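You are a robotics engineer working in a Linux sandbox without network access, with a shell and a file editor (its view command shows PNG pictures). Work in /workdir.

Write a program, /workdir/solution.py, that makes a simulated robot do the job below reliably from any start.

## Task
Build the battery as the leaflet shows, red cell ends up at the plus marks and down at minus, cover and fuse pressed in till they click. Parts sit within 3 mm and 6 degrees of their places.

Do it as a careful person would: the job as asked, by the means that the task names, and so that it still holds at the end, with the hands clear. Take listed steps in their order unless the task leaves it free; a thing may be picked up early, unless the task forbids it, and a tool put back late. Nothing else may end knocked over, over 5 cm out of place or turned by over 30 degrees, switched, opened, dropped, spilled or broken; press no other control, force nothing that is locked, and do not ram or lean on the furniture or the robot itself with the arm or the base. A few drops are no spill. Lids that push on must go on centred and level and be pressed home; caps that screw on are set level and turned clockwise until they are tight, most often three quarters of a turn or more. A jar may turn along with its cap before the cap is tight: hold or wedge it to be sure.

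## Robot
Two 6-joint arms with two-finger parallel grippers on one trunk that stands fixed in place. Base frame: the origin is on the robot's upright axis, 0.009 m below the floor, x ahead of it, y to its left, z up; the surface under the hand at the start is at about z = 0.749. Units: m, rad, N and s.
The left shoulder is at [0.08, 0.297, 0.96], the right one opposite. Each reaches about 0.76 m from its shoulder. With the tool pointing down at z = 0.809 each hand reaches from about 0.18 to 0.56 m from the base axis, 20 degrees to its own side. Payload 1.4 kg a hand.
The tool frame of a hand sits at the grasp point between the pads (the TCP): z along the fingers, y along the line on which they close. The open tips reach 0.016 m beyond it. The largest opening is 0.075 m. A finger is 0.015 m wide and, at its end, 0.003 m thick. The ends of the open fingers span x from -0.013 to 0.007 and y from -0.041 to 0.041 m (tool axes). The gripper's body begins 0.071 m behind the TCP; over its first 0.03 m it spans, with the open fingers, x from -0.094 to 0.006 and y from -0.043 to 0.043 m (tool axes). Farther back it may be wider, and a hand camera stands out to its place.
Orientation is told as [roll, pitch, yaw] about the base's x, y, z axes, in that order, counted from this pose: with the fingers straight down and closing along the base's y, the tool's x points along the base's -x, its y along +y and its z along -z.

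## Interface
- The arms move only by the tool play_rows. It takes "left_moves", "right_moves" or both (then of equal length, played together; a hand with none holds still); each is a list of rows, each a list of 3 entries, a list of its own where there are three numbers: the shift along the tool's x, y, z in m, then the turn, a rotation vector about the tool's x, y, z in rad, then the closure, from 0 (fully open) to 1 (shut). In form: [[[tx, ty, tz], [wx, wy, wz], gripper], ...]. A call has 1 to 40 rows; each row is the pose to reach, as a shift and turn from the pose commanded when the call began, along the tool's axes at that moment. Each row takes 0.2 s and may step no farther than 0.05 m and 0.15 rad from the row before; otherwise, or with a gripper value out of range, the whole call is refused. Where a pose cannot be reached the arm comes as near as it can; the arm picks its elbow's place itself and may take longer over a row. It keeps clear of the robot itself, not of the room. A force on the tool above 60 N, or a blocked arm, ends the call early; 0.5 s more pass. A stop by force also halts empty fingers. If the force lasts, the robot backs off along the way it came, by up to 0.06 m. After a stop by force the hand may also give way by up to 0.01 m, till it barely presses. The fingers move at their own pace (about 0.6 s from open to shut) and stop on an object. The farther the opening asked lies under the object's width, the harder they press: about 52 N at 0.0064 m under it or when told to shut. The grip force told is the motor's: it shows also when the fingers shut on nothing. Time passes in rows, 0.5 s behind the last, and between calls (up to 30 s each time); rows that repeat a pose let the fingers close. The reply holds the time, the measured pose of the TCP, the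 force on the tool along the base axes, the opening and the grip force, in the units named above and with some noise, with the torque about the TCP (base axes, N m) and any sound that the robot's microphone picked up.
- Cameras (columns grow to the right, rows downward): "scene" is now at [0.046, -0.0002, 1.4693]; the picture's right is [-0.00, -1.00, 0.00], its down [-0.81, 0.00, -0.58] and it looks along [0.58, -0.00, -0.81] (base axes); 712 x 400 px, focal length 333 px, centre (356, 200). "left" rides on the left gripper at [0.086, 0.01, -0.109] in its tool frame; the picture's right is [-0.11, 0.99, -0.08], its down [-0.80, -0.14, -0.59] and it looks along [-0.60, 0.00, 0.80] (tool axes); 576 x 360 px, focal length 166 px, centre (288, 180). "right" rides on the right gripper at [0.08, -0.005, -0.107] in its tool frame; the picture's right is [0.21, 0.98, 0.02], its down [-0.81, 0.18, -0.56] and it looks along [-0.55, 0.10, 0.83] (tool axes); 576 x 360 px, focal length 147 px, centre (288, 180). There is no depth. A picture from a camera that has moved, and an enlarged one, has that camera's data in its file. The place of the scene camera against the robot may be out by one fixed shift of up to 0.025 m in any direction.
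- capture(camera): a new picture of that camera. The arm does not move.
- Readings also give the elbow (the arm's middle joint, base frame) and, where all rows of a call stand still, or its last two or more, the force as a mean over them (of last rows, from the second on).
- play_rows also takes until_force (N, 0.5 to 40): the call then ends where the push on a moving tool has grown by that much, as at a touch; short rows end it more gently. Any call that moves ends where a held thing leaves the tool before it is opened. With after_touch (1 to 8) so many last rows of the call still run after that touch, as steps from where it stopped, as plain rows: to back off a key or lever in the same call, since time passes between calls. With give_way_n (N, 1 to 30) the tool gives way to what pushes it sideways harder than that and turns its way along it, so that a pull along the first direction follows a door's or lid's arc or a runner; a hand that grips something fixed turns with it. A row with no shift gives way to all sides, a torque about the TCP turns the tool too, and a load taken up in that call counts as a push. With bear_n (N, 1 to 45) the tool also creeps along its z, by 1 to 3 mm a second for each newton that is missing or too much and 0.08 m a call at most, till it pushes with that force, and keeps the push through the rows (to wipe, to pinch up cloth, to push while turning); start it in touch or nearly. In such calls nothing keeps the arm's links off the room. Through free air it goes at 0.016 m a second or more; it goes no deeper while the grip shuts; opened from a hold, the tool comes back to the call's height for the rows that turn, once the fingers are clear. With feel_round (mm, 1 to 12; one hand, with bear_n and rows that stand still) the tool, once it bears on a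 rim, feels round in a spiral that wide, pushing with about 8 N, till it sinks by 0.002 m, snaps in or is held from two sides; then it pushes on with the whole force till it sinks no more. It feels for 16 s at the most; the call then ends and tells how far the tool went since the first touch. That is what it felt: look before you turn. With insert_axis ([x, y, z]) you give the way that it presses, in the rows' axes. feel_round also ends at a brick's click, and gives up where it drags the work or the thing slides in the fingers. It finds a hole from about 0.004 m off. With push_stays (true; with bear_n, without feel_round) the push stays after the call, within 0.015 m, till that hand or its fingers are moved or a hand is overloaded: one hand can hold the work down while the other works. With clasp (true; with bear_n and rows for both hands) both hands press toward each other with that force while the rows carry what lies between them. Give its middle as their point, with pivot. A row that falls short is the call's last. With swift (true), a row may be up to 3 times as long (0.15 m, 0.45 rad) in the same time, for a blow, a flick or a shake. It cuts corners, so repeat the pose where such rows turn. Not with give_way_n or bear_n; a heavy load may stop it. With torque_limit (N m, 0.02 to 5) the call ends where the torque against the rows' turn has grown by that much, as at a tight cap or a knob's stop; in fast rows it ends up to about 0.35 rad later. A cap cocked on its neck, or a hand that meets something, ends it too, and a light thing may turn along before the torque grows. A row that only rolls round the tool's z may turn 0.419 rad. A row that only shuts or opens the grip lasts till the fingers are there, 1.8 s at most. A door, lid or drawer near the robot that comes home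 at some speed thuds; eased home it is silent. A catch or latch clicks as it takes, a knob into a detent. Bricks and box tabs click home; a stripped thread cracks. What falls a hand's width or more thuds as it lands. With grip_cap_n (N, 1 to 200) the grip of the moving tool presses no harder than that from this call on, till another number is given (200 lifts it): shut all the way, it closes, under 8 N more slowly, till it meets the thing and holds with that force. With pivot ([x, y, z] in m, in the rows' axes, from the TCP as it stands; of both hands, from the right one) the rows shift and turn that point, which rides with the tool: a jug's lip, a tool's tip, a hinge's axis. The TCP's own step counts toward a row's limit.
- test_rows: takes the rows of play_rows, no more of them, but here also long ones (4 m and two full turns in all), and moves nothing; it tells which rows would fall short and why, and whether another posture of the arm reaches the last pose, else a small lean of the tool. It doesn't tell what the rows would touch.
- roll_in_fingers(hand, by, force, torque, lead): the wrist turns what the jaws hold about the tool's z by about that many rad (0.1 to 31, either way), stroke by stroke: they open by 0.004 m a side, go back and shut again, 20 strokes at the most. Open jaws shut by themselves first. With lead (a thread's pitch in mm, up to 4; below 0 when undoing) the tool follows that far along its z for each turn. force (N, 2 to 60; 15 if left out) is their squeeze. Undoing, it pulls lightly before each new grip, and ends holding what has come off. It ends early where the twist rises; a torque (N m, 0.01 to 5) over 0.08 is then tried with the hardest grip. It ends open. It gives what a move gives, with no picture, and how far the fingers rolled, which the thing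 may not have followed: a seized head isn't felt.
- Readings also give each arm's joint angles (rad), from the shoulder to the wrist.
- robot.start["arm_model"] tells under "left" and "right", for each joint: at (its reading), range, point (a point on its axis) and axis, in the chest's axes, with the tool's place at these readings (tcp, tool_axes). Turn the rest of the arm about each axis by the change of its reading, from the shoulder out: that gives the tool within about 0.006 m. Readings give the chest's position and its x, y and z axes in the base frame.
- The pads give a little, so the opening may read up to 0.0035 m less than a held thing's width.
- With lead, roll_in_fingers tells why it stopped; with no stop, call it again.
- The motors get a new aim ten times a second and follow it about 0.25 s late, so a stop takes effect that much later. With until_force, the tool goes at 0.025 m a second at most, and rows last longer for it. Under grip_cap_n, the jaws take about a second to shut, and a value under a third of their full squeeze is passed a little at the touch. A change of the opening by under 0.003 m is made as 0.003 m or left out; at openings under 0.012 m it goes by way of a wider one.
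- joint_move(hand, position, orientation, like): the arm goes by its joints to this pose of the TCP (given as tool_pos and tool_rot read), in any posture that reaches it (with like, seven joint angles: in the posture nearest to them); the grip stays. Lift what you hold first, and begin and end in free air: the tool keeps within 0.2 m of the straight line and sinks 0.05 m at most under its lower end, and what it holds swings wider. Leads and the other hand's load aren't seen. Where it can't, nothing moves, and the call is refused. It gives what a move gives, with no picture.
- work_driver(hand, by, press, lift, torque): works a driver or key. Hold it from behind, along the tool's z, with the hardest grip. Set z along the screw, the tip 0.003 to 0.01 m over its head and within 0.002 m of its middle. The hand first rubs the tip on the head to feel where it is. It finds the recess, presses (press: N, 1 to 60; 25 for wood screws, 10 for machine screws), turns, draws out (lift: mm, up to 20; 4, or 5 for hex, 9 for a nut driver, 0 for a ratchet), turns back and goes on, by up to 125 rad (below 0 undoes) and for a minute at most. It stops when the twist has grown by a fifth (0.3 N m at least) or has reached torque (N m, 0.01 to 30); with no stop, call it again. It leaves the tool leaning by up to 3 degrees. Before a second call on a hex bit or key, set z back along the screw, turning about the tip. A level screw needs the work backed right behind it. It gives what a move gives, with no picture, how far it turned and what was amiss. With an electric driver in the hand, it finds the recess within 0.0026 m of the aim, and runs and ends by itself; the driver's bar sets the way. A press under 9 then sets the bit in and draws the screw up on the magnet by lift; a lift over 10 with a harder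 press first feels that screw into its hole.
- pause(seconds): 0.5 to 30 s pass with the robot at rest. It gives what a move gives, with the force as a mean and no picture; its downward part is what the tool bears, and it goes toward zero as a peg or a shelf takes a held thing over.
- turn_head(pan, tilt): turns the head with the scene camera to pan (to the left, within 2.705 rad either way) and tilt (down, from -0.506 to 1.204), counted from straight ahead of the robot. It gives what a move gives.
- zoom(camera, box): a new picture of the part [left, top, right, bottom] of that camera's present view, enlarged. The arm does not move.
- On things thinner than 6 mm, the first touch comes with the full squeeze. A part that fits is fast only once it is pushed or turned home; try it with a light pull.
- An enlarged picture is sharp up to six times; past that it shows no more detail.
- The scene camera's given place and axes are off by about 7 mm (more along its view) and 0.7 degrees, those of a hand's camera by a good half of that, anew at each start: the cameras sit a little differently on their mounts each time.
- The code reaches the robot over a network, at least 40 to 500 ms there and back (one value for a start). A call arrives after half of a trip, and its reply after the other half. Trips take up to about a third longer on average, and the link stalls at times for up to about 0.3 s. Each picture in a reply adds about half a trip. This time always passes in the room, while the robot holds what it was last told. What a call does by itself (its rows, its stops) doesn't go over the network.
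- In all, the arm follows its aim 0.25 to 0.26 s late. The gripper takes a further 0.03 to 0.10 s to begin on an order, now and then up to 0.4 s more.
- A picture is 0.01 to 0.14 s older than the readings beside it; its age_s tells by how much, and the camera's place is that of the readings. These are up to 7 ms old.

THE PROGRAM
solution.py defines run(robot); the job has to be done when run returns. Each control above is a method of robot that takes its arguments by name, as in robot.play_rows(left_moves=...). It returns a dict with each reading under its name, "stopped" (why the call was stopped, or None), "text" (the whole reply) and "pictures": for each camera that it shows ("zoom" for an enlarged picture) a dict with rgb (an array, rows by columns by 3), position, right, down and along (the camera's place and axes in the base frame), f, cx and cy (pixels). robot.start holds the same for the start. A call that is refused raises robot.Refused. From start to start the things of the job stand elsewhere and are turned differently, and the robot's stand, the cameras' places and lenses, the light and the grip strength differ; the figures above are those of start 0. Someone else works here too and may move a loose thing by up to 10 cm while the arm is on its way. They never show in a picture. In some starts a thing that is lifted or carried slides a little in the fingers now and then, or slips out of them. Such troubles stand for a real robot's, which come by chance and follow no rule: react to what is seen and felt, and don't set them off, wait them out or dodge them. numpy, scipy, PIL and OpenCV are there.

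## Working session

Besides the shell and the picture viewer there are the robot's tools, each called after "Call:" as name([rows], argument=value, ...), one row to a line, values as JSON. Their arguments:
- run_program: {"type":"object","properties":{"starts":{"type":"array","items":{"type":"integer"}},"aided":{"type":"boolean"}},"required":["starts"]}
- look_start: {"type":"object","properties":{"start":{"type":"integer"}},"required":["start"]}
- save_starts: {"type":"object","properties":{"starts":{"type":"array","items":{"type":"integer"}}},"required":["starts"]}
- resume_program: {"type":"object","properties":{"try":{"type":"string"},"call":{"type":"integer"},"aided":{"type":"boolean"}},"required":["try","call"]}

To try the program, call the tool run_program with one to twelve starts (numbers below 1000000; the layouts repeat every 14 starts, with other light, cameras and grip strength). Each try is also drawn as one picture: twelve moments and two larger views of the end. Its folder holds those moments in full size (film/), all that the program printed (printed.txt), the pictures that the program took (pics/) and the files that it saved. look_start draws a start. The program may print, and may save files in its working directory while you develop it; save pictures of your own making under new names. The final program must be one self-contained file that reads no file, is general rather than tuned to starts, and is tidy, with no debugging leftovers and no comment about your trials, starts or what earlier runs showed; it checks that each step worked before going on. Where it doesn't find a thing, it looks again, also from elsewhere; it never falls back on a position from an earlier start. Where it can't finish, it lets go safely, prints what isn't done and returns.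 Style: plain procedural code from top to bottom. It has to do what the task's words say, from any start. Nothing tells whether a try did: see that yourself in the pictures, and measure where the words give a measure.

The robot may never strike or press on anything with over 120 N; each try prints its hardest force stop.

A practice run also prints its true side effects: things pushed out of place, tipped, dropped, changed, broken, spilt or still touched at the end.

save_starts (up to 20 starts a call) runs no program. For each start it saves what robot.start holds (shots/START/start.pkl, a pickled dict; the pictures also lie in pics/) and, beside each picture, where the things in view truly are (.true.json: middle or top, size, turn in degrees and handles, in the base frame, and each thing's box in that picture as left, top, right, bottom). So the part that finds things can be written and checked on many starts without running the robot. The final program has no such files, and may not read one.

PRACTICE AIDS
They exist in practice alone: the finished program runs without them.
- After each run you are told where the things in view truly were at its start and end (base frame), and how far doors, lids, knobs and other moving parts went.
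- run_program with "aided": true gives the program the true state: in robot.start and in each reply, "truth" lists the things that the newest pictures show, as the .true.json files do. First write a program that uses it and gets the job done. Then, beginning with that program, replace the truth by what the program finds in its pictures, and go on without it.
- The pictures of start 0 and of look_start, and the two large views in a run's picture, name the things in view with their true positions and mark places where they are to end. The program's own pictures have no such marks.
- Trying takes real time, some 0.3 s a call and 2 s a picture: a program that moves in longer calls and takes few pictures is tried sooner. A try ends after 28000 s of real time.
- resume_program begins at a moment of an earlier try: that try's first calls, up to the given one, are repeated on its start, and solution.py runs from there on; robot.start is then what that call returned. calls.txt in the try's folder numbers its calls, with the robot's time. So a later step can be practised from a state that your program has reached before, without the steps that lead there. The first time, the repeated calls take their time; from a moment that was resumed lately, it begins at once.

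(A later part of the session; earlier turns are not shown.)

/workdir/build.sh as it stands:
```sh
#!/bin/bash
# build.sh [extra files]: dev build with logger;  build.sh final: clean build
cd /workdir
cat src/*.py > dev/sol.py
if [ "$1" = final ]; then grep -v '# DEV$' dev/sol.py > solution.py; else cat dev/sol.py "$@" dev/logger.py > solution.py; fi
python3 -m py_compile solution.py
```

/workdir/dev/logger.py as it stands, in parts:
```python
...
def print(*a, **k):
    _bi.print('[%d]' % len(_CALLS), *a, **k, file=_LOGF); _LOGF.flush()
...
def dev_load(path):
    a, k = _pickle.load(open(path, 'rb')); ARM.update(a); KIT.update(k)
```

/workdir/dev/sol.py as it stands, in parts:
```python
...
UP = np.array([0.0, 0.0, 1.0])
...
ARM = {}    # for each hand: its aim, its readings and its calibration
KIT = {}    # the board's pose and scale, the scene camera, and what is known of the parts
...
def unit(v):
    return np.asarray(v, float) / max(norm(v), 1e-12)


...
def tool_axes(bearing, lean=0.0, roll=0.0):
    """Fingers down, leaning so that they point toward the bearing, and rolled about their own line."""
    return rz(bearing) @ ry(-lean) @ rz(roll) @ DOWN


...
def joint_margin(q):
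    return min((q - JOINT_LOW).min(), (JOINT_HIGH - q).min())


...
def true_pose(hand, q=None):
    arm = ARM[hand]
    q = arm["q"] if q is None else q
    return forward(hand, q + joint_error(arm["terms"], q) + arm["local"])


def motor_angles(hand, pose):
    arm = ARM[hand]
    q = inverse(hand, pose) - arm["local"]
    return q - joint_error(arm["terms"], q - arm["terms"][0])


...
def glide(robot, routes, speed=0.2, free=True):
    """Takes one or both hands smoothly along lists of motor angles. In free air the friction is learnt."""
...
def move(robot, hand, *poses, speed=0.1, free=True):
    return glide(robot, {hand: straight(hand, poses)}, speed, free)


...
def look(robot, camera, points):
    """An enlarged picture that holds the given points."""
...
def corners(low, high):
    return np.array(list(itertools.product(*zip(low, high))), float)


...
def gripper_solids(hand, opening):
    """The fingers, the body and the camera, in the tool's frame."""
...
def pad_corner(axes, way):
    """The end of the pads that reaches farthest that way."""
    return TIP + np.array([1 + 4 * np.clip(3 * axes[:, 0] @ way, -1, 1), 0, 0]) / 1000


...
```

```bash
cd /workdir && cat src/3_vision.py src/6_find.py
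```

```text
# ---------------------------------------------------------------- cameras and edges

def camera_pose(picture):
    axes = np.c_[picture["right"], picture["down"], picture["along"]]
    return np.array(picture["position"], float), Rotation.from_matrix(axes).as_matrix()


def nudged(pose, x):
    """The pose shifted by x[:3] and turned about itself by x[3:6]."""
    return pose[0] + x[:3], turn(x[3:6]) @ pose[1]


def hand_camera(hand, pose):
    return compose(pose, nudged(ARM[hand]["mount"], ARM[hand]["mount_error"]))


def project(view, points):
    d = (np.asarray(points, float) - view["pose"][0]) @ view["pose"][1]
    return view["centre"] + view["f"] * d[..., :2] / np.maximum(d[..., 2:], 1e-4)


def on_level(view, pixels, z):
    """Where the rays of these pixels meet the height z."""
    flat = (np.asarray(pixels, float) - view["centre"]) / view["f"]
    rays = np.concatenate([flat, np.ones_like(flat[..., :1])], -1) @ view["pose"][1].T
    return view["pose"][0] + rays * (z - view["pose"][0][2]) / np.minimum(rays[..., 2:], -1e-3)


def as_view(picture, camera):
    """A picture with the best known pose of its camera."""
    view = {"camera": camera, "f": picture["f"], "centre": np.array([picture["cx"], picture["cy"]]),
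            "image": cv2.GaussianBlur(picture["rgb"].astype(np.float32), (0, 0), 0.8)}
    if camera == "scene":
        view["pose"] = KIT.setdefault("camera", camera_pose(picture))
    else:
        view["q"] = ARM[camera]["q"] = inverse(camera, compose(camera_pose(picture), invert(ARM[camera]["mount"])))
        view["pose"] = hand_camera(camera, true_pose(camera))
    return view


def whole_view(camera, pose=None):
    if camera == "scene":
        return {"pose": KIT["camera"], "f": KIT["f"], "centre": np.array([356.0, 200.0])}
    return {"pose": hand_camera(camera, pose or true_pose(camera)), "f": ARM[camera]["f"], "centre": np.array([288.0, 180.0])}


def look(robot, camera, points):
    """An enlarged picture that holds the given points."""
    view = whole_view(camera)
    size = 2 * view["centre"]
    pixels = project(view, points)
    half = size / 2 * min(1.0, max(1 / 6, *(np.ptp(pixels, axis=0) / size)))
    middle = np.clip((pixels.min(0) + pixels.max(0)) / 2, half, size - half)
    box = [int(round(c)) for c in (*(middle - half), *(middle + half))]
    return as_view(robot.zoom(camera=camera, box=box)["pictures"]["zoom"], camera)


def look_at(robot, camera, point, detail=2.2):
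    """A picture around the point, with about so many pixels to the millimetre."""
    view = whole_view(camera)
    span = view["pose"][1][:, :2] @ view["centre"] / (1000 * detail)
    return look(robot, camera, [point - span, point + span])


def sample(image, pixels):
    at = (pixels - 0.5).astype(np.float32)
    return cv2.remap(image, at[..., 0], at[..., 1], cv2.INTER_LINEAR, borderMode=cv2.BORDER_REPLICATE)


def in_picture(view, pixels, border=2):
    return np.all((pixels > border) & (pixels < np.array(view["image"].shape[1::-1]) - border), axis=-1)


# An outline has a row for each of its points: place, direction (the inside is on its left), and how the
# colour changes from inside to outside (zeros where any change will do).

def circle(x, y, z, radius, n=16, change=(0, 0, 0)):
    a = (np.arange(n) + 0.5) * 2 * np.pi / n
    return np.c_[x + radius * np.cos(a), y + radius * np.sin(a), np.full(n, z), -np.sin(a), np.cos(a), np.zeros(n),
                 np.tile(change, (n, 1))]


def line(a, b, step=4.0, change=(0, 0, 0)):
    a, b = np.array(a, float), np.array(b, float)
    n = max(2, int(norm(b - a) / step))
    return np.c_[a + np.outer((np.arange(n) + 0.5) / n, b - a), np.tile(np.r_[unit(b - a), change], (n, 1))]


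def rectangle(x, y, z, dx, dy, step=4.0, change=(0, 0, 0)):
    c = [(x + dx, y - dy, z), (x + dx, y + dy, z), (x - dx, y + dy, z), (x - dx, y - dy, z)]
    return np.vstack([line(c[i], c[(i + 1) % 4], step, change) for i in range(4)])


def at(pose, millimetres):
    """Points given in a part's own millimetres, in the base frame."""
    return pose[0] + KIT["scale"] * np.asarray(millimetres, float) @ pose[1].T


def within(pose, points):
    """Points of the base frame, in a part's own millimetres."""
    return (points - pose[0]) @ pose[1] / KIT["scale"]


def corners(low, high):
    return np.array(list(itertools.product(*zip(low, high))), float)


def placed(outline, pose):
    return np.c_[at(pose, outline[:, :3]), outline[:, 3:6] @ pose[1].T, outline[:, 6:]]


def traced(view, outline):
    """The outline in the picture: its pixels, and the directions along it and outward across it."""
    pixels = project(view, outline[:, :3])
    along = project(view, outline[:, :3] + 1e-4 * outline[:, 3:6]) - pixels
    along /= np.linalg.norm(along, axis=1, keepdims=True) + 1e-12
    return pixels, along, np.c_[-along[:, 1], along[:, 0]]


def contrast(view, outline, pixels, across):
    """How plainly, from 0 to 1, the outline's edges show at these pixels."""
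    slope = sample(view["image"], pixels + across) - sample(view["image"], pixels - across)
    return np.clip(np.where(outline[:, 6:].any(1), (slope * outline[:, 6:]).sum(-1), np.abs(slope).mean(-1)) / 20, 0, 1)


def best_shift(view, outline, reach):
    """The shift in the picture, within reach, that lays the whole outline best on edges."""
    if len(outline) < 12:
        return np.zeros(2)
    pixels, _, across = traced(view, outline)
    shifts = np.array(list(itertools.product(np.linspace(-reach, reach, 19), repeat=2)))
    scores = contrast(view, outline, pixels + shifts[:, None], 1.5 * across).sum(1)
    return shifts[np.argmax((scores + 3) * (1 - 0.15 * (shifts ** 2).sum(1) / reach ** 2))]


def find_edges(view, outline, seen, reach):
    """Searches across the outline. Gives the edge pixels, their normals and how well each was seen."""
    pixels, along, across = traced(view, outline)
    if reach > 8:
        pixels, reach = pixels + best_shift(view, outline[seen & in_picture(view, pixels)], reach), 5
    offsets = np.arange(-reach - 1.5, reach + 1.6, 0.5)
    grid = pixels[:, None] + offsets[None, :, None] * across[:, None]
    profile = sum(sample(view["image"], grid + k * along[:, None]) for k in (-1.2, 0, 1.2)) / 3
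    slope, offsets, change = profile[:, 2:] - profile[:, :-2], offsets[1:-1], outline[:, 6:9]
    slope = np.where(change.any(1)[:, None], np.einsum("nok,nk->no", slope, change), np.linalg.norm(slope, axis=2) / 1.7)
    peaks = (slope[:, 1:-1] >= slope[:, :-2]) & (slope[:, 1:-1] > slope[:, 2:])
    score = np.sqrt(np.maximum(slope[:, 1:-1] * peaks - 1.0, 0)) * np.exp(-0.5 * (offsets[1:-1] / (0.8 * reach)) ** 2)
    k, i = score.argmax(1) + 1, np.arange(len(outline))
    a, b, c = slope[i, k - 1], slope[i, k], slope[i, k + 1]
    found = offsets[k] + 0.25 * np.clip((a - c) / np.minimum(a - 2 * b + c, -1e-6), -1, 1)
    weight = np.clip((b - 1.5) / 5.0, 0, 1) * (score.max(1) > 0) * in_picture(view, pixels)
    return pixels + found[:, None] * across, across, weight


def fit_edges(model, spread, reaches=(6, 4, 3, 2), start=None):
    """Finds the x, expected within spread of zero, at which model(x) lies on the pictures' edges.

    model(x) lists (view, outline, which of its points can be seen). Gives x, its covariance, which
    points are in sight and which lie on an edge.
    """
    spread = np.array(spread, float)
    x = np.zeros(len(spread)) if start is None else np.array(start, float)
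    for reach in reaches:
        parts = model(x)
        edges = [find_edges(*part, reach) for part in parts]
        shown = np.concatenate([seen & in_picture(view, project(view, outline[:, :3])) for view, outline, seen in parts])
        weight = np.concatenate([e[2] for e in edges]) * shown

        def misses(y):
            return np.concatenate([((project(view, outline[:, :3]) - e[0]) * e[1]).sum(1)
                                   for (view, outline, _), e in zip(model(y), edges)])

        miss = misses(x)
        J = np.stack([(misses(x + d) - miss) / 1e-3 for d in np.diag(spread * 1e-3)], 1)
        step = np.zeros(len(x))
        for width in (1.2, 0.8, 0.5, 0.4, 0.4):
            w = weight / (1 + ((miss + J @ step) / (width * reach)) ** 2) ** 2
            H = J.T @ (J * w[:, None]) + np.eye(len(x))
            step = -np.linalg.solve(H, J.T @ (w * miss) + x / spread)
        x = x + step * spread
    hits = (np.abs(miss + J @ step) < 0.5 * reach) & (weight > 0.2)
    KIT["last_fit"] = (model(x), shown, hits)  # DEV
    return x, np.linalg.inv(H) * np.outer(spread, spread), shown, hits


# ---------------------------------------------------------------- finding and measuring the parts

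FLAT, ON_SIDE, ON_END, UPSIDE_DOWN = np.eye(3), ry(np.pi / 2), rx(np.pi / 2), ry(np.pi)
FACES = {"cell": [FLAT, UPSIDE_DOWN, ON_SIDE], "spacer": [FLAT], "contact board": [FLAT],
         "cover": [FLAT, ON_SIDE, ON_END], "fuse": [ON_SIDE, UPSIDE_DOWN, FLAT, ON_END]}
ON_RAILS = ("spacer", "contact board")
SEARCH = {"cell": (4, 2.0, 26), "spacer": (14, 2.0, 32), "contact board": (20, 2.2, 42), "cover": (18, 3.0, 48),
          "fuse": (4, 1.0, 7)}    # the size of the patch of colour, and the step and span of the search around it
LYING = (0.003, 0.003, 0.0003, 0.01, 0.01, 0.08)    # how far a part may be from where it is thought to be
PROPPED = (0.004, 0.004, 0.003, 0.06, 0.06, 0.08)
STANDING_PROUD = (0.0007, 0.0007, 0.006, 0.02, 0.02, 0.015)
IN_FINGERS = (0.003, 0.0006, 0.003, 0.015, 0.08, 0.015)
HEAD_SWAY = np.array([0.0005] * 3 + [0.001] * 3)
JOINT_SWAY = np.array([0.003, 0.003, 0.004, 0.006, 0.006, 0.006])


def fit_part(views, part, spread, reaches=(6, 4, 3, 2), slack=0.0, holder=None):
    """Fits the part's pose to the pictures; pose and spread are in the base frame, or in that of the hand that holds it.

    With slack, the board's landmarks also set the cameras right. Gives the pose, the corrections of the arms'
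    joints, and the numbers of the part's outline points that were met and missed.
    """
    pieces, around = [], solids_of(others(part) + [part])
    for k, view in enumerate(views):
        eye = view["pose"][0]
        screens = fixtures(sunk=1.5) + around + [s for hand in ARM for s in arm_solids(hand, view["camera"])]
        outline = part_outline(part, within(part["pose"], eye))
        pieces.append((k, True, outline, ~hidden(eye, at(part["pose"], outline[:, :3]), screens)))
        if slack:
            outline = placed(landmarks(view), KIT["board"])
            pieces.append((k, False, outline, ~hidden(eye, outline[:, :3], screens)))

    def model(x):
        pose, moved = nudged(part["pose"], x), list(views)
        for k, y in enumerate(x[6:].reshape(-1, 6)):
            camera = views[k]["camera"]
            if camera == "scene":
                moved[k] = dict(views[k], pose=nudged(views[k]["pose"], y))
                continue
            tool = true_pose(camera, views[k]["q"] + y)
            moved[k] = dict(views[k], pose=hand_camera(camera, tool))
            if camera == holder:
                pose = compose(tool, compose((x[:3], turn(x[3:6])), compose(invert(true_pose(holder)), part["pose"])))
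        return [(moved[k], placed(outline, pose) if own else outline, seen) for k, own, outline, seen in pieces]

    sways = [slack * (HEAD_SWAY if view["camera"] == "scene" else JOINT_SWAY) for view in views if slack]
    x, _, shown, hits = fit_edges(model, np.concatenate([spread, *sways]), reaches)
    own = np.concatenate([np.full(len(outline), own) for _, own, outline, _ in pieces])
    pose = compose((x[:3], turn(x[3:6])), compose(invert(true_pose(holder)), part["pose"])) if holder else nudged(part["pose"], x)
    corrections = {view["camera"]: y for view, y in zip(views, x[6:].reshape(-1, 6)) if view["camera"] in ARM}
    return pose, corrections, (hits & own).sum(), (shown & own & ~hits).sum()


def likeness(view, kind):
    """How much each pixel has the colour of this kind of part."""
    r, g, b = np.moveaxis(view["image"] + 12, -1, 0)
    if kind == "cell":
        return np.minimum((g - r) / (g + r), 0.5) * (b - r > 0.4 * (g - r)) * (b - r < 1.45 * (g - r))
    if kind == "cover":
        return -np.log(np.clip(view["image"].max(-1), 40, 150))
    if kind == "contact board":
        return np.maximum((g - np.maximum(r, b)) / (g + b), -0.03)
    return (r - g) / (r + g) if kind == "spacer" else (b - g) / (b + g + 60)


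def covered(view, solids, margin):
    """The pixels that these solids take up."""
    mask = np.zeros(view["image"].shape[:2], np.uint8)
    for solid in solids:
        cv2.fillConvexPoly(mask, cv2.convexHull(np.clip(project(view, solid), -9999, 9999).astype(np.int32)), 1)
    return cv2.dilate(mask, np.ones((2 * margin + 1,) * 2, np.uint8)) > 0


def likely_places(views, kind, size, height):
    """A grid at this height (mm) over board and table: its points, and how each stands out in the kind's colour."""
    u, v = np.meshgrid(np.arange(-260, 200, 2.0), np.arange(-350, 380, 2.0))
    points = at(KIT["board"], np.stack([u, v, 0 * u], -1))
    points[..., 2] = floor_height(points) + height * KIT["scale"]
    odds = np.where((np.abs(u) < 155) & (np.abs(v) < 315), 1.0, 0.6)
    values = []
    for view in views:
        blur = size * KIT["scale"] * view["f"] / norm(view["pose"][0] - KIT["board"][0])
        image = likeness(view, kind)
        image[covered(view, fixtures()[:2] + solids_of(others(None)), 3)] = np.median(image)
        image = cv2.GaussianBlur(image, (0, 0), blur)
        image -= cv2.morphologyEx(image, cv2.MORPH_OPEN, np.ones((2 * int(4 * blur) + 1,) * 2, np.uint8))
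        pixels = project(view, points)
        values.append(sample(image, pixels) * in_picture(view, pixels, 3 * blur))
    return points.reshape(-1, 3), (odds * np.max(values, 0)).ravel()


def try_poses(view, part, places, face, step):
    """The part in its likeliest poses with its middle at one of the places, on this face and turned any way."""
    middle = SOLIDS[part["kind"]][0].mean(0)
    eye, found = view["pose"][0], []
    turns = np.radians(np.arange(0, 360 if abs(face[2, 2]) < 0.5 else 5 if part["kind"] == "cell" else 180, 5))
    for R in [rz(angle) @ face for angle in turns]:
        pose = at((places.mean(0), R), -middle), R
        outline = placed(part_outline(dict(part, pose=pose), within(pose, eye)), pose)
        outline = outline[~hidden(eye, outline[:, :3], solids_of([dict(part, pose=pose)]))][::2]
        across = np.cross(outline[:, 3:6], unit(eye - pose[0]))
        across *= 0.7 * step * KIT["scale"] / (np.linalg.norm(across, axis=1, keepdims=True) + 1e-9)
        across = project(view, outline[:, :3] + across) - project(view, outline[:, :3])
        pixels = project(view, outline[:, :3] + (places - places.mean(0))[:, None])
        scores = (contrast(view, outline, pixels, across) - 0.3).sum(1)
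        found.append((scores.max(), shifted(pose, places[scores.argmax()] - places.mean(0))))
    poses = [pose for _, pose in sorted(found, key=lambda f: -f[0])]
    return [dict(part, pose=pose) for pose in poses[:3] + [pose for pose in poses if pose[1][:, 2] @ poses[0][1][:, 2] < -0.8][:1]]


def checked(views, part):
    """The part with its pose refined from above and also scored from the side, or None if it is not there."""
    spread = PROPPED if part["kind"] in ON_RAILS or part.get("propped") else LYING
    pose, _, met, missed = fit_part([best_view(views, part["pose"][0])], part, spread, (5, 4, 3, 3))
    if met < max(20, (4 if part["kind"] in ON_RAILS else 1.7) * missed):
        return None
    part["pose"] = pose
    if any(norm(middle_of(part) - middle_of(other)) < 0.012 for other in others(part) if other["kind"] == part["kind"]):
        return None
    side = min((view for view in views if view["camera"] in ARM), key=lambda view: norm(view["pose"][0] - pose[0]))
    more = (0, 0) if part["kind"] == "cell" else fit_part([side], part, spread, (9, 4, 3, 3))[2:]
    part.update(met=met + more[0], missed=missed + more[1])
    return part


def resting_height(kind, R):
    """How high (mm) the middle of the part's main body is when it lies turned so."""
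    heights = [(solid @ R.T)[:, 2] for solid in SOLIDS[kind]]
    return heights[0].mean() - np.concatenate(heights).min()


def best_view(views, point):
    return min((view for view in views if view["camera"] == "scene"),
               key=lambda view: np.abs(project(view, point) / view["image"].shape[1::-1] - 0.5).max())


def find_part(views, kind, tries):
    """One more part of this kind than those that are known, or None."""
    size, step, span = SEARCH[kind]
    level = resting_height(kind, FACES[kind][0])
    points, values = likely_places([view for view in views if view["camera"] == "scene"], kind, size, level)
    u, v = np.meshgrid(*[np.arange(-span, span, step)] * 2)
    found = []
    for _ in range(tries):
        peak = points[values.argmax()]
        values[np.linalg.norm(points - peak, axis=1) < 1.3 * span * KIT["scale"]] = 0
        view = best_view(views, peak)
        for face in FACES[kind]:
            height = resting_height(kind, face) + (6 if kind in ON_RAILS else 0)
            places = on_level(view, project(view, peak), peak[2] + (height - level) * KIT["scale"])
            places = places + np.c_[u.ravel(), v.ravel(), 0 * u.ravel()] * KIT["scale"]
            places[:, 2] = floor_height(places) + height * KIT["scale"]
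            found += [checked(views, part) for part in try_poses(view, {"kind": kind}, places, face, step)]
            best = max(filter(None, found), key=lambda part: part["met"] - 2 * part["missed"], default=None)
            sure = best is not None and best["met"] > (2.5 if kind == "cell" else 4) * best["missed"]
            if sure and kind == "cell" and face is UPSIDE_DOWN:
                break
        if sure:
            break
    return best


def forget(part):
    for name in ("loose", "built"):
        KIT[name] = [other for other in KIT[name] if other is not part]


def count(kind):
    return sum(part["kind"] == kind for part in others(None))


def take_stock(views):
    """Brings the list of loose parts up to date: the known ones are checked, the missing ones sought."""
    for part in list(KIT["loose"]):
        if checked(views, part) is None:
            forget(part)
    for kind, tries in (("spacer", 2), ("contact board", 2), ("cell", 8), ("cover", 8), ("spacer", 10), ("contact board", 10), ("fuse", 12)):
        while count(kind) < (len(POCKETS) if kind == "cell" else 1):
            part = find_part(views, kind, tries)
            if part is None:
                break
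            KIT["loose"].append(part)


def align(view):
    """Sets a hand's camera right by the board's landmarks, or the board by the scene camera. Tells if they were met."""
    camera, outline = view["camera"], landmarks(view)
    screens = solids_of(others(None)) + [s for hand in ARM for s in arm_solids(hand, camera)]
    seen = ~hidden(view["pose"][0], at(KIT["board"], outline[:, :3]), screens)
    if camera == "scene":
        x, _, shown, hits = fit_edges(lambda x: [(view, placed(outline, slid(KIT["board"], x)), seen)], (0.003, 0.003, 0.01), (10, 4, 3, 2))
        put_board(slid(KIT["board"], x))
    else:
        x, _, shown, hits = fit_edges(lambda x: [(dict(view, pose=hand_camera(camera, true_pose(camera, view["q"] + x))),
                                                  placed(outline, KIT["board"]), seen)], JOINT_SWAY, (10, 4, 3, 2))
        ARM[camera]["local"] += x
        view["pose"] = hand_camera(camera, true_pose(camera, view["q"]))
    return hits.sum() > 0.55 * shown.sum()


def survey(robot):
    """Pictures of the board and its surroundings, from the head and from the resting hands."""
    views = [look(robot, "scene", at(KIT["board"], corners((-240, v - 150, 0), (190, v + 150, 0)))) for v in (0, 215, -215)]
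    if not align(views[0]):
        return None
    for hand, side in SIDE.items():
        views.append(look(robot, hand, at(KIT["board"], [(u, side * v, z) for u in (-140, 140) for v in (-60, 300) for z in (0, 70)])))
        align(views[-1])
    return views
```

```bash
cd /workdir && cat src/4_calib.py dev/logger.py dev/util.py; ls dev runs
```

```text
# ---------------------------------------------------------------- the kit board and the calibration

POCKETS = [(u, v) for u in (11, -11) for v in (44, 22, 0, -22, -44)]
LABEL_U, BASE_TOP = -72.2, 26.0
BRIGHTER, DARKER = (0.33, 0.33, 0.33), (-0.33, -0.33, -0.33)
LABEL = np.vstack([circle(LABEL_U + u, v + 0.3, 0.7, 9.18, 16, (0, 1, 0)) for u, v in POCKETS]
                  + [rectangle(LABEL_U, 0.3, 0.7, 25.1, 58.1, 5, (-1, 0, 0))])
POCKET_RIMS = np.vstack([circle(u, v, BASE_TOP, 10.1, 16, BRIGHTER) for u, v in POCKETS])
BASE_EDGE = rectangle(0, 0, BASE_TOP, 23.6, 56.7, 4, DARKER)
FRONT_EDGE = line((-140.2, 300, 0.4), (-140.2, -300, 0.4), 10, (0, 0, -1))
FAR_EDGES = np.array([point for point in rectangle(0, 0, 0.4, 138.6, 299.25, 10, (0.7, 0, -0.7)) if point[0] > -138])


def landmarks(view):
    """The board's outlines. Of the pockets' rims only the near halves are sharp; the far ones show a chamfer."""
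    near = np.cross(within(KIT["board"], view["pose"][0]) - POCKET_RIMS[:, :3], POCKET_RIMS[:, 3:6])[:, 2] > 0
    return np.vstack([LABEL, POCKET_RIMS[near], BASE_EDGE, FRONT_EDGE] + [FAR_EDGES] * (view["camera"] == "scene"))


def label_guesses(view, board, reach, turns, step):
    """Where the label may be within reach (mm) of its place on the given board: pixels of its corners."""
    u, v = np.meshgrid(np.arange(-reach - 36, reach + 37, step), np.arange(-reach - 70, reach + 71, step), indexing="ij")
    flat = sample(cv2.GaussianBlur(view["image"][..., 1], (0, 0), 0.8), project(view, at(board, np.stack([u + LABEL_U, v, 0 * u], -1))))
    a, b = np.meshgrid(np.arange(-36, 37, step), np.arange(-70, 71, step), indexing="ij")
    guesses = []
    for size, angle in itertools.product((0.92, 0.96, 1.0, 1.04, 1.08), turns):
        s, t = (a * np.cos(angle) + b * np.sin(angle)) / size, (b * np.cos(angle) - a * np.sin(angle)) / size
        white = (np.abs(s) < 25) & (np.abs(t) < 58)
        for pu, pv in POCKETS:
            white &= np.hypot(s - pu, t - pv) > 9.2
        _, score, _, (j, i) = cv2.minMaxLoc(cv2.matchTemplate(flat, cv2.GaussianBlur(white.astype(np.float32), (0, 0), 0.7), cv2.TM_CCOEFF_NORMED))
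        middle = np.array([u[i, 0] + 36 + LABEL_U, v[0, j] + 70, 0])
        guesses.append((score, project(view, at(board, middle + size * corners((-25, -58, 0), (25, 58, 0)) @ rz(angle).T))))
    guesses.sort(key=lambda g: -g[0])
    return [pixels for _, pixels in guesses[:3]]


def locate_camera(view, reach=90, turns=np.radians(np.arange(-12, 13, 3))):
    """The camera's pose against the board, from a rough guess: (pose, covariance, share of edges met)."""
    spread = np.array([0.02] * 3 + [0.1] * 3)
    board = KIT["board"]
    label, outline = at(board, corners((LABEL_U - 25, -58, 0), (LABEL_U + 25, 58, 0))), placed(landmarks(view), board)
    seen = ~hidden(view["pose"][0], outline[:, :3], solids_of(KIT["built"]))

    def fit(start, reaches):
        x, cover, shown, hits = fit_edges(lambda x: [(dict(view, pose=nudged(view["pose"], x)), outline, seen)],
                                          3 * spread, reaches, start)
        return x, cover, hits.sum() / max(shown.sum(), 200)

    fits = []
    for pixels in label_guesses(view, board, reach, turns, 2.0):
        x = least_squares(lambda x: np.r_[(project(dict(view, pose=nudged(view["pose"], x)), label) - pixels).ravel() / 6,
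                                          x / spread], np.zeros(6)).x
        x = fit(x, (8, 6, 4, 3))[0]
        column = np.r_[22 * KIT["scale"] * board[1][:, 1], 0, 0, 0]
        fits += [fit(x + k * column, (4, 3, 2, 2)) for k in range(-2, 3)]
        if max(f[2] for f in fits) > 0.7:
            break
    x, cover, share = max(fits, key=lambda f: f[2])
    return nudged(view["pose"], x), cover, share


def slid(pose, x):
    """The pose shifted by x[:2] and turned by x[2] on the level."""
    return pose[0] + [x[0], x[1], 0], rz(x[2]) @ pose[1]


def put_board(board):
    """Notes that the board now lies at this pose, and with it all that is on it."""
    change = compose(board, invert(KIT["board"]))
    for part in others(None):
        if on_board(middle_of(part)):
            part["pose"] = compose(change, part["pose"])
    KIT["board"] = board


def find_board(robot):
    """Looks for the label anywhere in front of the robot, and sets the board and the scene camera by it."""
    ahead = np.array([0.5, -0.05, KIT["board"][0][2]]), np.eye(3)
    view = look(robot, "scene", at(ahead, corners((-230, -420, 0), (270, 380, 0))))
    for pixels in label_guesses(view, ahead, 260, np.radians(np.arange(-24, 25, 4)), 2.0):
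        points = on_level(view, pixels, ahead[0][2])
        R = rz(heading(points[2] - points[0]) - np.pi / 2)
        rough = at((points.mean(0), R), (-LABEL_U, 0, 0)), R
        put_board(rough)
        camera, _, share = locate_camera(view, 30)
        print("board", share)  # DEV
        if share > 0.55:
            p, R = compose(view["pose"], compose(invert(camera), rough))
            put_board((on_level(view, project(view, p), ahead[0][2]), rz(heading(R[:, 0]))))
            KIT["camera"] = compose(KIT["board"], compose(invert(rough), camera))
            return True
    return False


FINGER_END = np.array([0.005, 0.001, 0.0153])
TERM_SPREAD = np.array([[0.025, 0.008, 0.008, 0.035, 0.02, 0.05], [0, 0.0005, 0.0015, 0.004, 0.015, 0]])
MOUNT_SPREAD = np.array([0.003] * 3 + [0.007] * 3)
# Poses of the left hand from which its camera sees the label: place, bearing, lean and roll.
LABEL_VIEWS = [((0.34, 0.2, 0.92), -1.0, 0.0, 0.0), ((0.35, 0.05, 0.92), -0.7, 0.3, 0.6), ((0.46, -0.06, 0.93), -0.7, 0.6, 0.9),
               ((0.46, 0.08, 0.93), -1.3, 0.6, 0.0), ((0.42, 0.15, 1.05), -0.4, 0.5, 0.0)]
JOINT_SCATTER = np.array([0.001, 0.001, 0.001, 0.002, 0.003, 0.003])


def sight_fingertips(view, hand):
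    """Notes the directions in which the hand's camera sees the ends of its own fingers."""
    arm, pose = ARM[hand], true_pose(hand)
    shade = 2 * view["image"][..., 0] - view["image"][..., 2]
    pixels = np.stack(np.indices(shade.shape)[::-1], -1) + 0.5
    for side in (-1, 1):
        end = (FINGER_END + [0, arm["width"] / 2, 0]) * [1, side, 1]
        tip, behind = project(view, [pose[0] + pose[1] @ end, pose[0] + pose[1] @ (end - [0.002, -0.002 * side, 0.02])])
        near = np.linalg.norm(pixels - tip, axis=-1) < 0.09 * view["f"]
        dark = pixels[near & (shade < np.percentile(shade[near], (5, 50)).mean())]
        depth = (dark - tip) @ unit(tip - behind)
        if len(dark) > 30 and depth.max() < 0.075 * view["f"]:
            arm["tips"].append((end, (dark[depth > depth.max() - 0.006 * view["f"]].mean(0) - view["centre"]) / view["f"]))


def sight_label(view, hand):
    """Notes where the hand's camera is against the board at these joint angles."""
    pose, cover, share = locate_camera(view)
    print("sight", hand, round(share, 2))  # DEV
    if share > 0.45:
        ARM[hand]["sightings"].append({"q": view["q"], "pose": pose, "cover": cover, "new": True})


def calibrate():
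    """Fits the board's place and size, the joints' errors and the cameras' mounts to all that was sighted."""
    origin = KIT["board"][0]
    sightings = [(hand, seen) for hand, arm in ARM.items() for seen in arm["sightings"]]
    arm_spread = np.r_[TERM_SPREAD.ravel(), MOUNT_SPREAD]
    spread = np.r_[0.03, 0.03, 0.03, 0.03, 0.05 if all(seen["new"] for _, seen in sightings) else 0, arm_spread, arm_spread]
    weights = []
    for hand, seen in sightings:
        J = jacobian(hand, seen["q"], ARM[hand]["mount"][0]) * JOINT_SCATTER
        weights.append(np.linalg.inv(np.linalg.cholesky(2 * seen["cover"] + J @ J.T)))

    def corrected(pose, x):
        return origin + x[:3] + (1 + x[4]) * rz(x[3]) @ (pose[0] - origin), rz(x[3]) @ pose[1]

    def misses(y):
        x, out = y * spread, []
        own = dict(zip(ARM, x[5:].reshape(2, -1)))
        mounts = {hand: nudged(arm["mount"], own[hand][12:]) for hand, arm in ARM.items()}
        for (hand, seen), W in zip(sightings, weights):
            q = seen["q"] + joint_error(USUAL_TERMS + own[hand][:12].reshape(2, 6), seen["q"])
            a, b = compose(forward(hand, q), mounts[hand]), corrected(seen["pose"], x * seen["new"])
            out.append(W @ np.r_[a[0] - b[0], turn_vector(a[1] @ b[1].T)])
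        out += [(project({"pose": mounts[hand], "f": 1, "centre": 0}, end) - seen) / 0.002 for hand in ARM for end, seen in ARM[hand]["tips"]]
        return np.concatenate(out + [y])

    y = np.zeros(len(spread))
    for _ in sightings:
        y = least_squares(misses, least_squares(misses, y, loss="soft_l1", f_scale=4).x, loss="cauchy", f_scale=4).x
        errors = np.linalg.norm(misses(y)[:6 * len(sightings)].reshape(-1, 6), axis=1)
        print("sighting errors", errors.round())  # DEV
        if errors.max() < 14:
            break
        weights[errors.argmax()] *= 0
    x = y * spread
    KIT.update(board=corrected(KIT["board"], x), camera=corrected(KIT["camera"], x), scale=KIT["scale"] * (1 + x[4]))
    for (hand, arm), own in zip(ARM.items(), x[5:].reshape(2, -1)):
        kept = [dict(seen, pose=corrected(seen["pose"], x * seen["new"]), new=False)
                for (whose, seen), W in zip(sightings, weights) if whose == hand and W.any()]
        arm.update(terms=USUAL_TERMS + own[:12].reshape(2, 6), mount_error=own[12:], local=np.zeros(6), sightings=kept)
    print("calibrated", KIT["board"][0], np.degrees(heading(KIT["board"][1][:, 0])).round(2), round(KIT["scale"] * 1000, 4), x[:4])  # DEV


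def sight_board(robot, views):
    """Shows the label to each hand's camera from its resting place and from these poses, and calibrates."""
    along = np.array([0.4, 0.6, 0.0]) * (KIT["board"][0] - [0.58, 0.0, 0.0])
    for hand, side in SIDE.items():
        routes = []
        for place, bearing, lean, roll in views:
            poses = [(np.multiply(place, (1, side, 1)) + share * along, tool_axes(side * bearing, lean, side * roll))
                     for share in (1.0, 0.7, 0.4, 0.0)]
            routes += [[motor_angles(hand, pose)] for pose in poses if reachable(hand, pose)][:1]
        for route in routes + [[rest_angles(hand)]]:
            glide(robot, {hand: route})
            sight_label(look(robot, hand, at(KIT["board"], corners((-130, -100, 0), (60, 100, 0)))), hand)
    calibrate()
    return all(len(arm["sightings"]) >= 3 for arm in ARM.values())


def sight_fingers(robot):
    """Shows each hand's camera its fingers over the bare table."""
    glide(robot, {hand: [motor_angles(hand, (np.array([0.24, 0.27 * side, 0.88]), DOWN))] for hand, side in SIDE.items()})
    for hand, opening in itertools.product(SIDE, (0.02, FULL_OPENING)):
        set_opening(robot, hand, opening)
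        p, R = true_pose(hand)
        sight_fingertips(look(robot, hand, p + corners((0, -0.06, -0.01), (0, 0.06, 0.02)) @ R.T), hand)
    glide(robot, {hand: [rest_angles(hand)] for hand in SIDE})



# ---- development logging wrapper
import pickle as _pickle, time as _time, traceback as _tb, builtins as _bi
_LOGF = open('log.txt', 'w')
_CALLS = []
def print(*a, **k):
    _bi.print('[%d]' % len(_CALLS), *a, **k, file=_LOGF); _LOGF.flush()
np.set_printoptions(precision=4, suppress=True, linewidth=200)
class _Log:
    def __init__(s, r):
        s._r = r; s.start = r.start; s.Refused = r.Refused; s._f = open('calls.pkl', 'wb'); s._put('start', {}, r.start)
    def _put(s, n, k, r):
        d = {a: b for a, b in r.items() if a != 'pictures'}
        d['pictures'] = {c: {a: b for a, b in p.items() if a != 'rgb'} for c, p in r.get('pictures', {}).items()}
        _pickle.dump((n, k, d, _time.time()), s._f); s._f.flush()
    def __getattr__(s, n):
        def f(**k):
            r = getattr(s._r, n)(**k); _CALLS.append(n); s._put(n, k, r); return r
        return f
_run = run
def run(robot):
    t = _time.time()
    try:
        _run(_Log(robot))
    except Exception:
        print(_tb.format_exc()); _bi.print(_tb.format_exc()[-500:])
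    _bi.print('real s', round(_time.time() - t), 'cpu', round(_time.process_time()))
def dev_fit(views, part, before, met, missed, holder, tag=''):
    m, shown, hits = KIT['last_fit']; ims = {}; k = 0; stats = []
    for v, o, _ in m:
        im = ims.setdefault(v['camera'], (255 * (v['image'][:, :, ::-1] / 255) ** .7).astype(np.uint8).copy())
        for p, s, h in zip(project(v, o[:, :3]), shown[k:], hits[k:]):
            if s: im[int(p[1]), int(p[0])] = (0, 255, 255) if h else (255, 0, 255)
        stats.append(f"{v['camera'][0]}{hits[k:k+len(o)].sum()}/{shown[k:k+len(o)].sum()}"); k += len(o)
    cv2.imwrite('fit%03d%s.jpg' % (len(_CALLS), tag), np.hstack([im[20:380, 68:644] if im.shape[0] > 360 else im for im in ims.values()]), [1, 95])
    d = compose(invert(before[0]), part['pose'])
    extra = ('grip change', ((compose(invert(true_pose(holder)), part['pose'])[0] - part['grip'][0]) * 1000).round(1)) if holder else ()
    print('fit', part['kind'], *stats, 'moved', ((part['pose'][0] - before[0][0]) * 1000).round(1), np.degrees(turn_vector(d[1])).round(1), *extra, (ARM[views[-1]['camera']]['local'] * 1000).round())
def dev_save(name):
    _pickle.dump((ARM, {k: v for k, v in KIT.items() if k != 'last_fit'}), open('state%03d.pkl' % len(_CALLS), 'wb')); print('STATE', name)
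def dev_load(path):
    a, k = _pickle.load(open(path, 'rb')); ARM.update(a); KIT.update(k)
import pickle,glob,json,numpy as np,cv2,os
np.set_printoptions(precision=4,suppress=True,linewidth=200)
def calls(run):
    f=open(f'{run}/calls.pkl','rb');L=[]
    while True:
        try: L.append(pickle.load(f))
        except EOFError: return L
def pic(run,i):
    f=[g for g in glob.glob(f'{run}/pics/{i:03d}_*.png')][0]
    c=json.load(open(f[:-4]+'.json'))
    c={k:(np.array(v) if isinstance(v,list) else v) for k,v in c.items()}
    c['rgb']=cv2.imread(f)[:,:,::-1].copy()
    return c
def pics(run):
    """my call number -> file"""
    L=calls(run); F=sorted(glob.glob(f'{run}/pics/*.png'),key=lambda f:int(os.path.basename(f).split('_')[0]))
    idx=[i for i,c in enumerate(L) if i>0 and c[2]['pictures']]
    F=F[len(F)-len(idx):] if idx else []
    return dict(zip(idx,F))
_P={}
def pic(run,i):
    if run not in _P: _P[run]=(pics(run),calls(run))
    P,L=_P[run]
    c=dict(list(L[i][2]['pictures'].values())[0]); c['rgb']=cv2.imread(P[i])[:,:,::-1].copy(); c['name']=L[i][1]['camera']
    return c
dev:
cal1.pkl
cal1.py
cal2.py
e1.py
e1run.py
e2run.py
e3run.py
e4run.py
fr.py
fr2.py
fr3.py
geo.py
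kin.py
kp.py
logger.py
mk_scenes.py
ortho1.py
replay.py
resume.py
scenes.pkl
sights.pkl
sol.py
survey.py
survey2.py
survey3.py
t_cal.py
t_cal2.py
t_cal3.py
t_cal4.py
t_cal5.py
t_cal6.py
t_find.py
t_geo1.py
t_geo2.py
t_geo3.py
t_geo4.py
t_plan.py
util.py
vis0.py
x.py

runs:
002_start0
002_start6
005_start6
006_start6
007_start6
008_start16
008_start6
009_start13
009_start4
010_start0
010_start1
010_start10
010_start11
010_start12
010_start13
010_start2
010_start3
010_start5
010_start7
010_start8
010_start9
011_start10
011_start9
012_start0
012_start5
013_start0
```

```bash
cd /workdir && grep -n "PLAN fuse" runs/013_start0/log.txt | head -3; awk '/PLAN fuse/{n++} n==1' runs/013_start0/log.txt | cut -c1-220 | head -40; cat dev/replay.py
```

```text
476:[525] PLAN fuse right 4.5 True 0 0.02 [-101. -143.    1.] [ 0.  0. 88.]
497:[550] PLAN fuse right 4.4 True 0 0.02 [ -95. -143.    2.] [ 0.  0. 88.]
518:[575] PLAN fuse right 4.4 True 0 0.02 [ -95. -143.    2.] [ 0.  0. 88.]
[525] PLAN fuse right 4.5 True 0 0.02 [-101. -143.    1.] [ 0.  0. 88.]
[526] glide right [-1. -2.  7. -1.  1. -0.] [-0.8 -2.   0. ] [ 1.  1.  1. -1.  1.  1.] [ 0.8 -0.5  1.6] 0.032
[528] fit fuse s0/0 s0/0 r68/70 r43/58 moved [-1.3  0.3  0.1] [-0.4  0.   0. ] [-6.  1.  2.  1.  6.  6.]
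[529] glide right [ 6. -4. -9. 31.  3.  1.] [-1.2  0.4  4.4] [-1.  1.  1. -1.  1. -1.] [-2.2  2.4  8.5] 0.032
[529] trim right 7.68 [-31.    8.5  -0. ] [  980.6   725.6  2045.8   739.2   601.6 -1051. ]
[530] trim right 6.82 [-28.    9.5   0. ] [  981.    723.8  2046.    735.9   601.5 -1052. ]
[531] trim right 6.82 [-28.    9.5   0. ] [  981.    723.8  2046.    735.9   601.5 -1052. ]
[532] trim right 6.82 [-28.    9.5   0. ] [  981.    723.8  2046.    735.9   601.5 -1052. ]
[533] trim right 6.75 [-27.8  10.    0. ] [  981.2   724.   2045.5   736.2   601.4 -1051.8]
[534] trim right 6.75 [-27.8  10.    0. ] [  981.2   724.   2045.5   736.2   601.4 -1051.8]
[535] trim right 6.73 [-27.8   9.9   0. ] [  981.6   722.9  2047.7   733.4   602.3 -1052.5]
[536] trim right 6.73 [-27.8   9.9   0. ] [  981.6   722.9  2047.7   733.4   602.3 -1052.5]
[537] glide right [  1. -34.  -1.   7.   0.   2.] [2.6 4.6 8.4] [0. 1. 0. 0. 0. 0.] [-2.6 -0.6 10.3] 0.032
[537] at grasp [ 4.3  1.6 -7.1]
[538] gripped 0.0 0.0195 [ 3.8 -7.5 -8.4]
[538] The fuse was not gripped.
[541] glide right [-1.  4. -6. -1. -1.  1.] [ 0.8  1.2 -0.7] [ 1. -1. -1.  1. -1.  1.] [ 0.5 -0.6 -1.9] 0.032
[542] glide right [ 2.  2. -0. -0.  0. -3.] [ 0.6  0.3 -0.3] [-1. -1. -1.  1. -1. -1.] [ 0.2  1.5 -1.1] 0.032
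[542] STATE 13
[550] fit cover s196/211 s177/177 l181/241 l226/226 r217/241 r232/234 moved [-0.  -0.   0.1] [ 0. -0.  0.] [-5.  1.  7. -6. -9. -8.]
[550] SEATED cover [-1.   0.7  0.7]
import sys; sys.path.insert(0,'/workdir/dev')
from util import *
import sol
from sol import *
class Fake:
    def __init__(s,run): s.start=calls(run)[0][2]
def show(view,outlines,name='a.png',sc=2,hits=None):
    im=cv2.resize(view['image'][:,:,::-1].clip(0,255).astype(np.uint8),None,fx=sc,fy=sc,interpolation=cv2.INTER_CUBIC)
    for k,p in enumerate(project(view,outlines[:,:3])):
        if np.abs(p).max()<5000: cv2.circle(im,tuple(((p*sc-.5)*16).astype(int)),16,(0,255,255) if hits is None or hits[k] else (255,0,255),-1,cv2.LINE_AA,4)
    if name: cv2.imwrite(name,im)
    return im
def truth(run,upto=10**9):
    T={}
    for c in calls(run)[:upto]:
        t=c[2].get('truth',[])
        if isinstance(t,dict): t=t.get('things',sum([v['things'] if isinstance(v,dict) else v for v in t.values()],[]))
        for x in t: T.setdefault((x['name'],tuple(np.round(x['centre'],2))),x)
    return list(T.values())
def true_board(run):
    b=[t for t in truth(run) if t['name']=='battery kit board'][0]
    s=b['size'][0]/.6
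    return np.array([b['centre'][0],b['centre'][1],b['foot_top_z'][0]+.012*s]),s,b['yaw']+90
def begin(run):
    L=calls(run); set_up(Fake(run))
    KIT.update(scale=0.001,f=L[0][2]['pictures']['scene']['f'])
    as_view(pic(run,5),'scene')
    keep=sol.look; sol.look=lambda r,c,p: as_view(pic(run,6),'scene')
    find_board(None); sol.look=keep
    return L
RUNS=[f'runs/010_start{i}' for i in (0,1,2,3,5,7,8,9,10,11,12,13)]
def draw_parts(v,parts,sc=1):
    O=[]
    for p in parts:
        o=placed(part_outline(p,within(p['pose'],v['pose'][0])),p['pose']);O.append(o[~hidden(v['pose'][0],o[:,:3],solids_of(parts))])
    return show(v,np.vstack(O),None,sc)
```

```bash
cd /workdir && cat > dev/e5run.py <<'EOF'

def run(robot):
    dev_load('/workdir/runs/012_start0/state040.pkl')
    hand = 'right'
    floor = KIT['board'][0][2] - 12 * KIT['scale']
    print('floor', floor)
    spot = np.array([0.33, -0.12, 0.86])
    eye = KIT['camera'][0]
    views = []
    ARM[hand]['opening'] = 0.032
    los = unit(spot - eye)
    for want in (1, 0, 0):
        best = None
        for b, l, r in itertools.product(np.arange(-0.2, 2.0, 0.1), np.arange(0.8, 1.7, 0.1), np.arange(-2, 2, 0.1)):
            R = tool_axes(b, l, r)
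            if joint_margin(motor_angles(hand, (spot + 0.04 * UP, R))) > 0.05:
                s = abs(R[:, want] @ los) if len(views) < 2 else -np.sign(views[1][1][1][:, 0] @ los) * (R[:, 0] @ los)
                if best is None or s > best[0]: best = (s, R, b, l, r)
        print(best[0], best[2:])
        glide(robot, {hand: [motor_angles(hand, (spot + 0.04 * UP, best[1]))]})
        p, R = true_pose(hand)
        v = look(robot, 'scene', p + corners((-0.1, -0.05, -0.14), (0.1, 0.05, 0.02)) @ R.T)
        views.append((v, (p, R), ARM[hand]['width']))
    _pickle.dump((views, ARM), open('views.pkl', 'wb'))
    glide(robot, {hand: [motor_angles(hand, (spot + 0.04 * UP, tool_axes(0.5)))]})
    for lean in (0, -15, -25, -30, -35, -40, -45, -52, 0, 20, 35, 42, 46, 50, 55, 60):
        Rs = [tool_axes(b, np.radians(lean)) for b in np.arange(-2.5, 2.5, 0.1)]
        R = max(Rs, key=lambda R: joint_margin(motor_angles(hand, (np.r_[spot[:2], floor + 0.02], R))))
        cloud = np.vstack(gripper_solids(hand, 0.032))
        low = (cloud @ R.T)[:, 2].min()
        tiplow = (R @ pad_corner(R, -UP))[2]
        top = np.r_[spot[:2], floor - low + 0.03], R
        glide(robot, {hand: [motor_angles(hand, top)]})
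        rows = []
        for d in (0.012, 0.004, -0.002, -0.008, -0.014):
            move(robot, hand, (np.r_[spot[:2], floor - low + d], R), speed=0.03, free=False)
            p, Rn = true_pose(hand)
            rows.append((round(d * 1000), round((p[2] - floor) * 1000, 1), round(np.degrees(np.arcsin(-Rn[2, 0])), 1), ARM[hand]['force'][2]))
        print('lean', lean, 'model tcp height', round(-low * 1000, 1), 'tip', round(-tiplow * 1000, 1), [tuple(map(float, r)) for r in rows])
        move(robot, hand, top, speed=0.08, free=False)
EOF
./build.sh dev/e5run.py; head -45 runs/012_start0/calls.txt | tail -8
```

```text
38 64.7 s zoom
39 68.2 s play_rows
40 68.4 s zoom
41 69.7 s zoom
42 70.1 s zoom
43 70.5 s zoom
44 70.9 s zoom
45 71.3 s zoom
```

Call:
resume_program(try="012_start0", call=40)

```text
start 0: the program ran to its end; ended at 539 s after 134 calls; force stops 0; side effects: none; picture: runs/014_start0/film.png
truly, at the start (base frame, m): battery cell middle [0.455, 0.061, 0.795], turned -118.0 degrees; battery cell middle [0.459, 0.144, 0.795], turned 114.0 degrees; battery cell middle [0.44, 0.176, 0.795], turned 150.0 degrees; battery cell middle [0.445, 0.28, 0.795], turned -72.0 degrees; battery cell middle [0.497, 0.063, 0.795], turned 76.0 degrees; battery cell middle [0.485, 0.19, 0.795], turned 96.0 degrees; battery cell middle [0.496, 0.226, 0.795], turned -162.0 degrees; battery cell middle [0.558, 0.103, 0.795], turned 46.0 degrees; battery cell middle [0.53, 0.146, 0.795], turned -35.0 degrees; battery cell middle [0.579, 0.21, 0.795], turned -20.0 degrees; cell spacer middle [0.608, -0.187, 0.779], turned 86.0 degrees; contact board middle [0.688, -0.174, 0.776], turned 103.0 degrees; battery cover middle [0.673, 0.205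, 0.802], turned 95.0 degrees; blade fuse middle [0.501, -0.153, 0.764], turned -149.0 degrees; blue t-shirt middle [0.507, 0.489, 0.781], its own corners (two of the hem, then the upper outer ends) [[0.431, 0.472, 0.751], [0.501, 0.491, 0.751], [0.57, 0.395, 0.75], [0.444, 0.557, 0.75]], the middle of its top edge [0.594, 0.475, 0.754], 20% lying open; battery base middle [0.593, 0.003, 0.775], turned -83.0 degrees
truly, at the end (base frame, m): battery cell middle [0.455, 0.061, 0.795], turned -118.0 degrees; battery cell middle [0.459, 0.144, 0.795], turned 114.0 degrees; battery cell middle [0.44, 0.176, 0.795], turned 150.0 degrees; battery cell middle [0.445, 0.28, 0.795], turned -72.0 degrees; battery cell middle [0.497, 0.063, 0.795], turned 76.0 degrees; battery cell middle [0.485, 0.19, 0.795], turned 96.0 degrees; battery cell middle [0.496, 0.226, 0.795], turned -162.0 degrees; battery cell middle [0.558, 0.103, 0.795], turned 46.0 degrees; battery cell middle [0.53, 0.146, 0.795], turned -35.0 degrees; battery cell middle [0.579, 0.21, 0.795], turned -20.0 degrees; cell spacer middle [0.608, -0.187, 0.779], turned 86.0 degrees; contact board middle [0.688, -0.174, 0.776], turned 103.0 degrees; battery cover middle [0.673, 0.205, 0.802], turned 95.0 degrees; blade fuse middle [0.501, -0.153, 0.764], turned -149.0 degrees; blue t-shirt middle [0.507, 0.489, 0.781], its own corners (two of the hem, then the upper outer ends) [[0.431, 0.472, 0.751], [0.501, 0.491, 0.751], [0.57, 0.395, 0.75], [0.444, 0.557, 0.75]], the middle of its top edge [0.594, 0.475, 0.754], 20% lying open; battery kit board middle [0.594, -0.002, 0.774], turned -83.0 degrees
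real s 282 cpu 2
```

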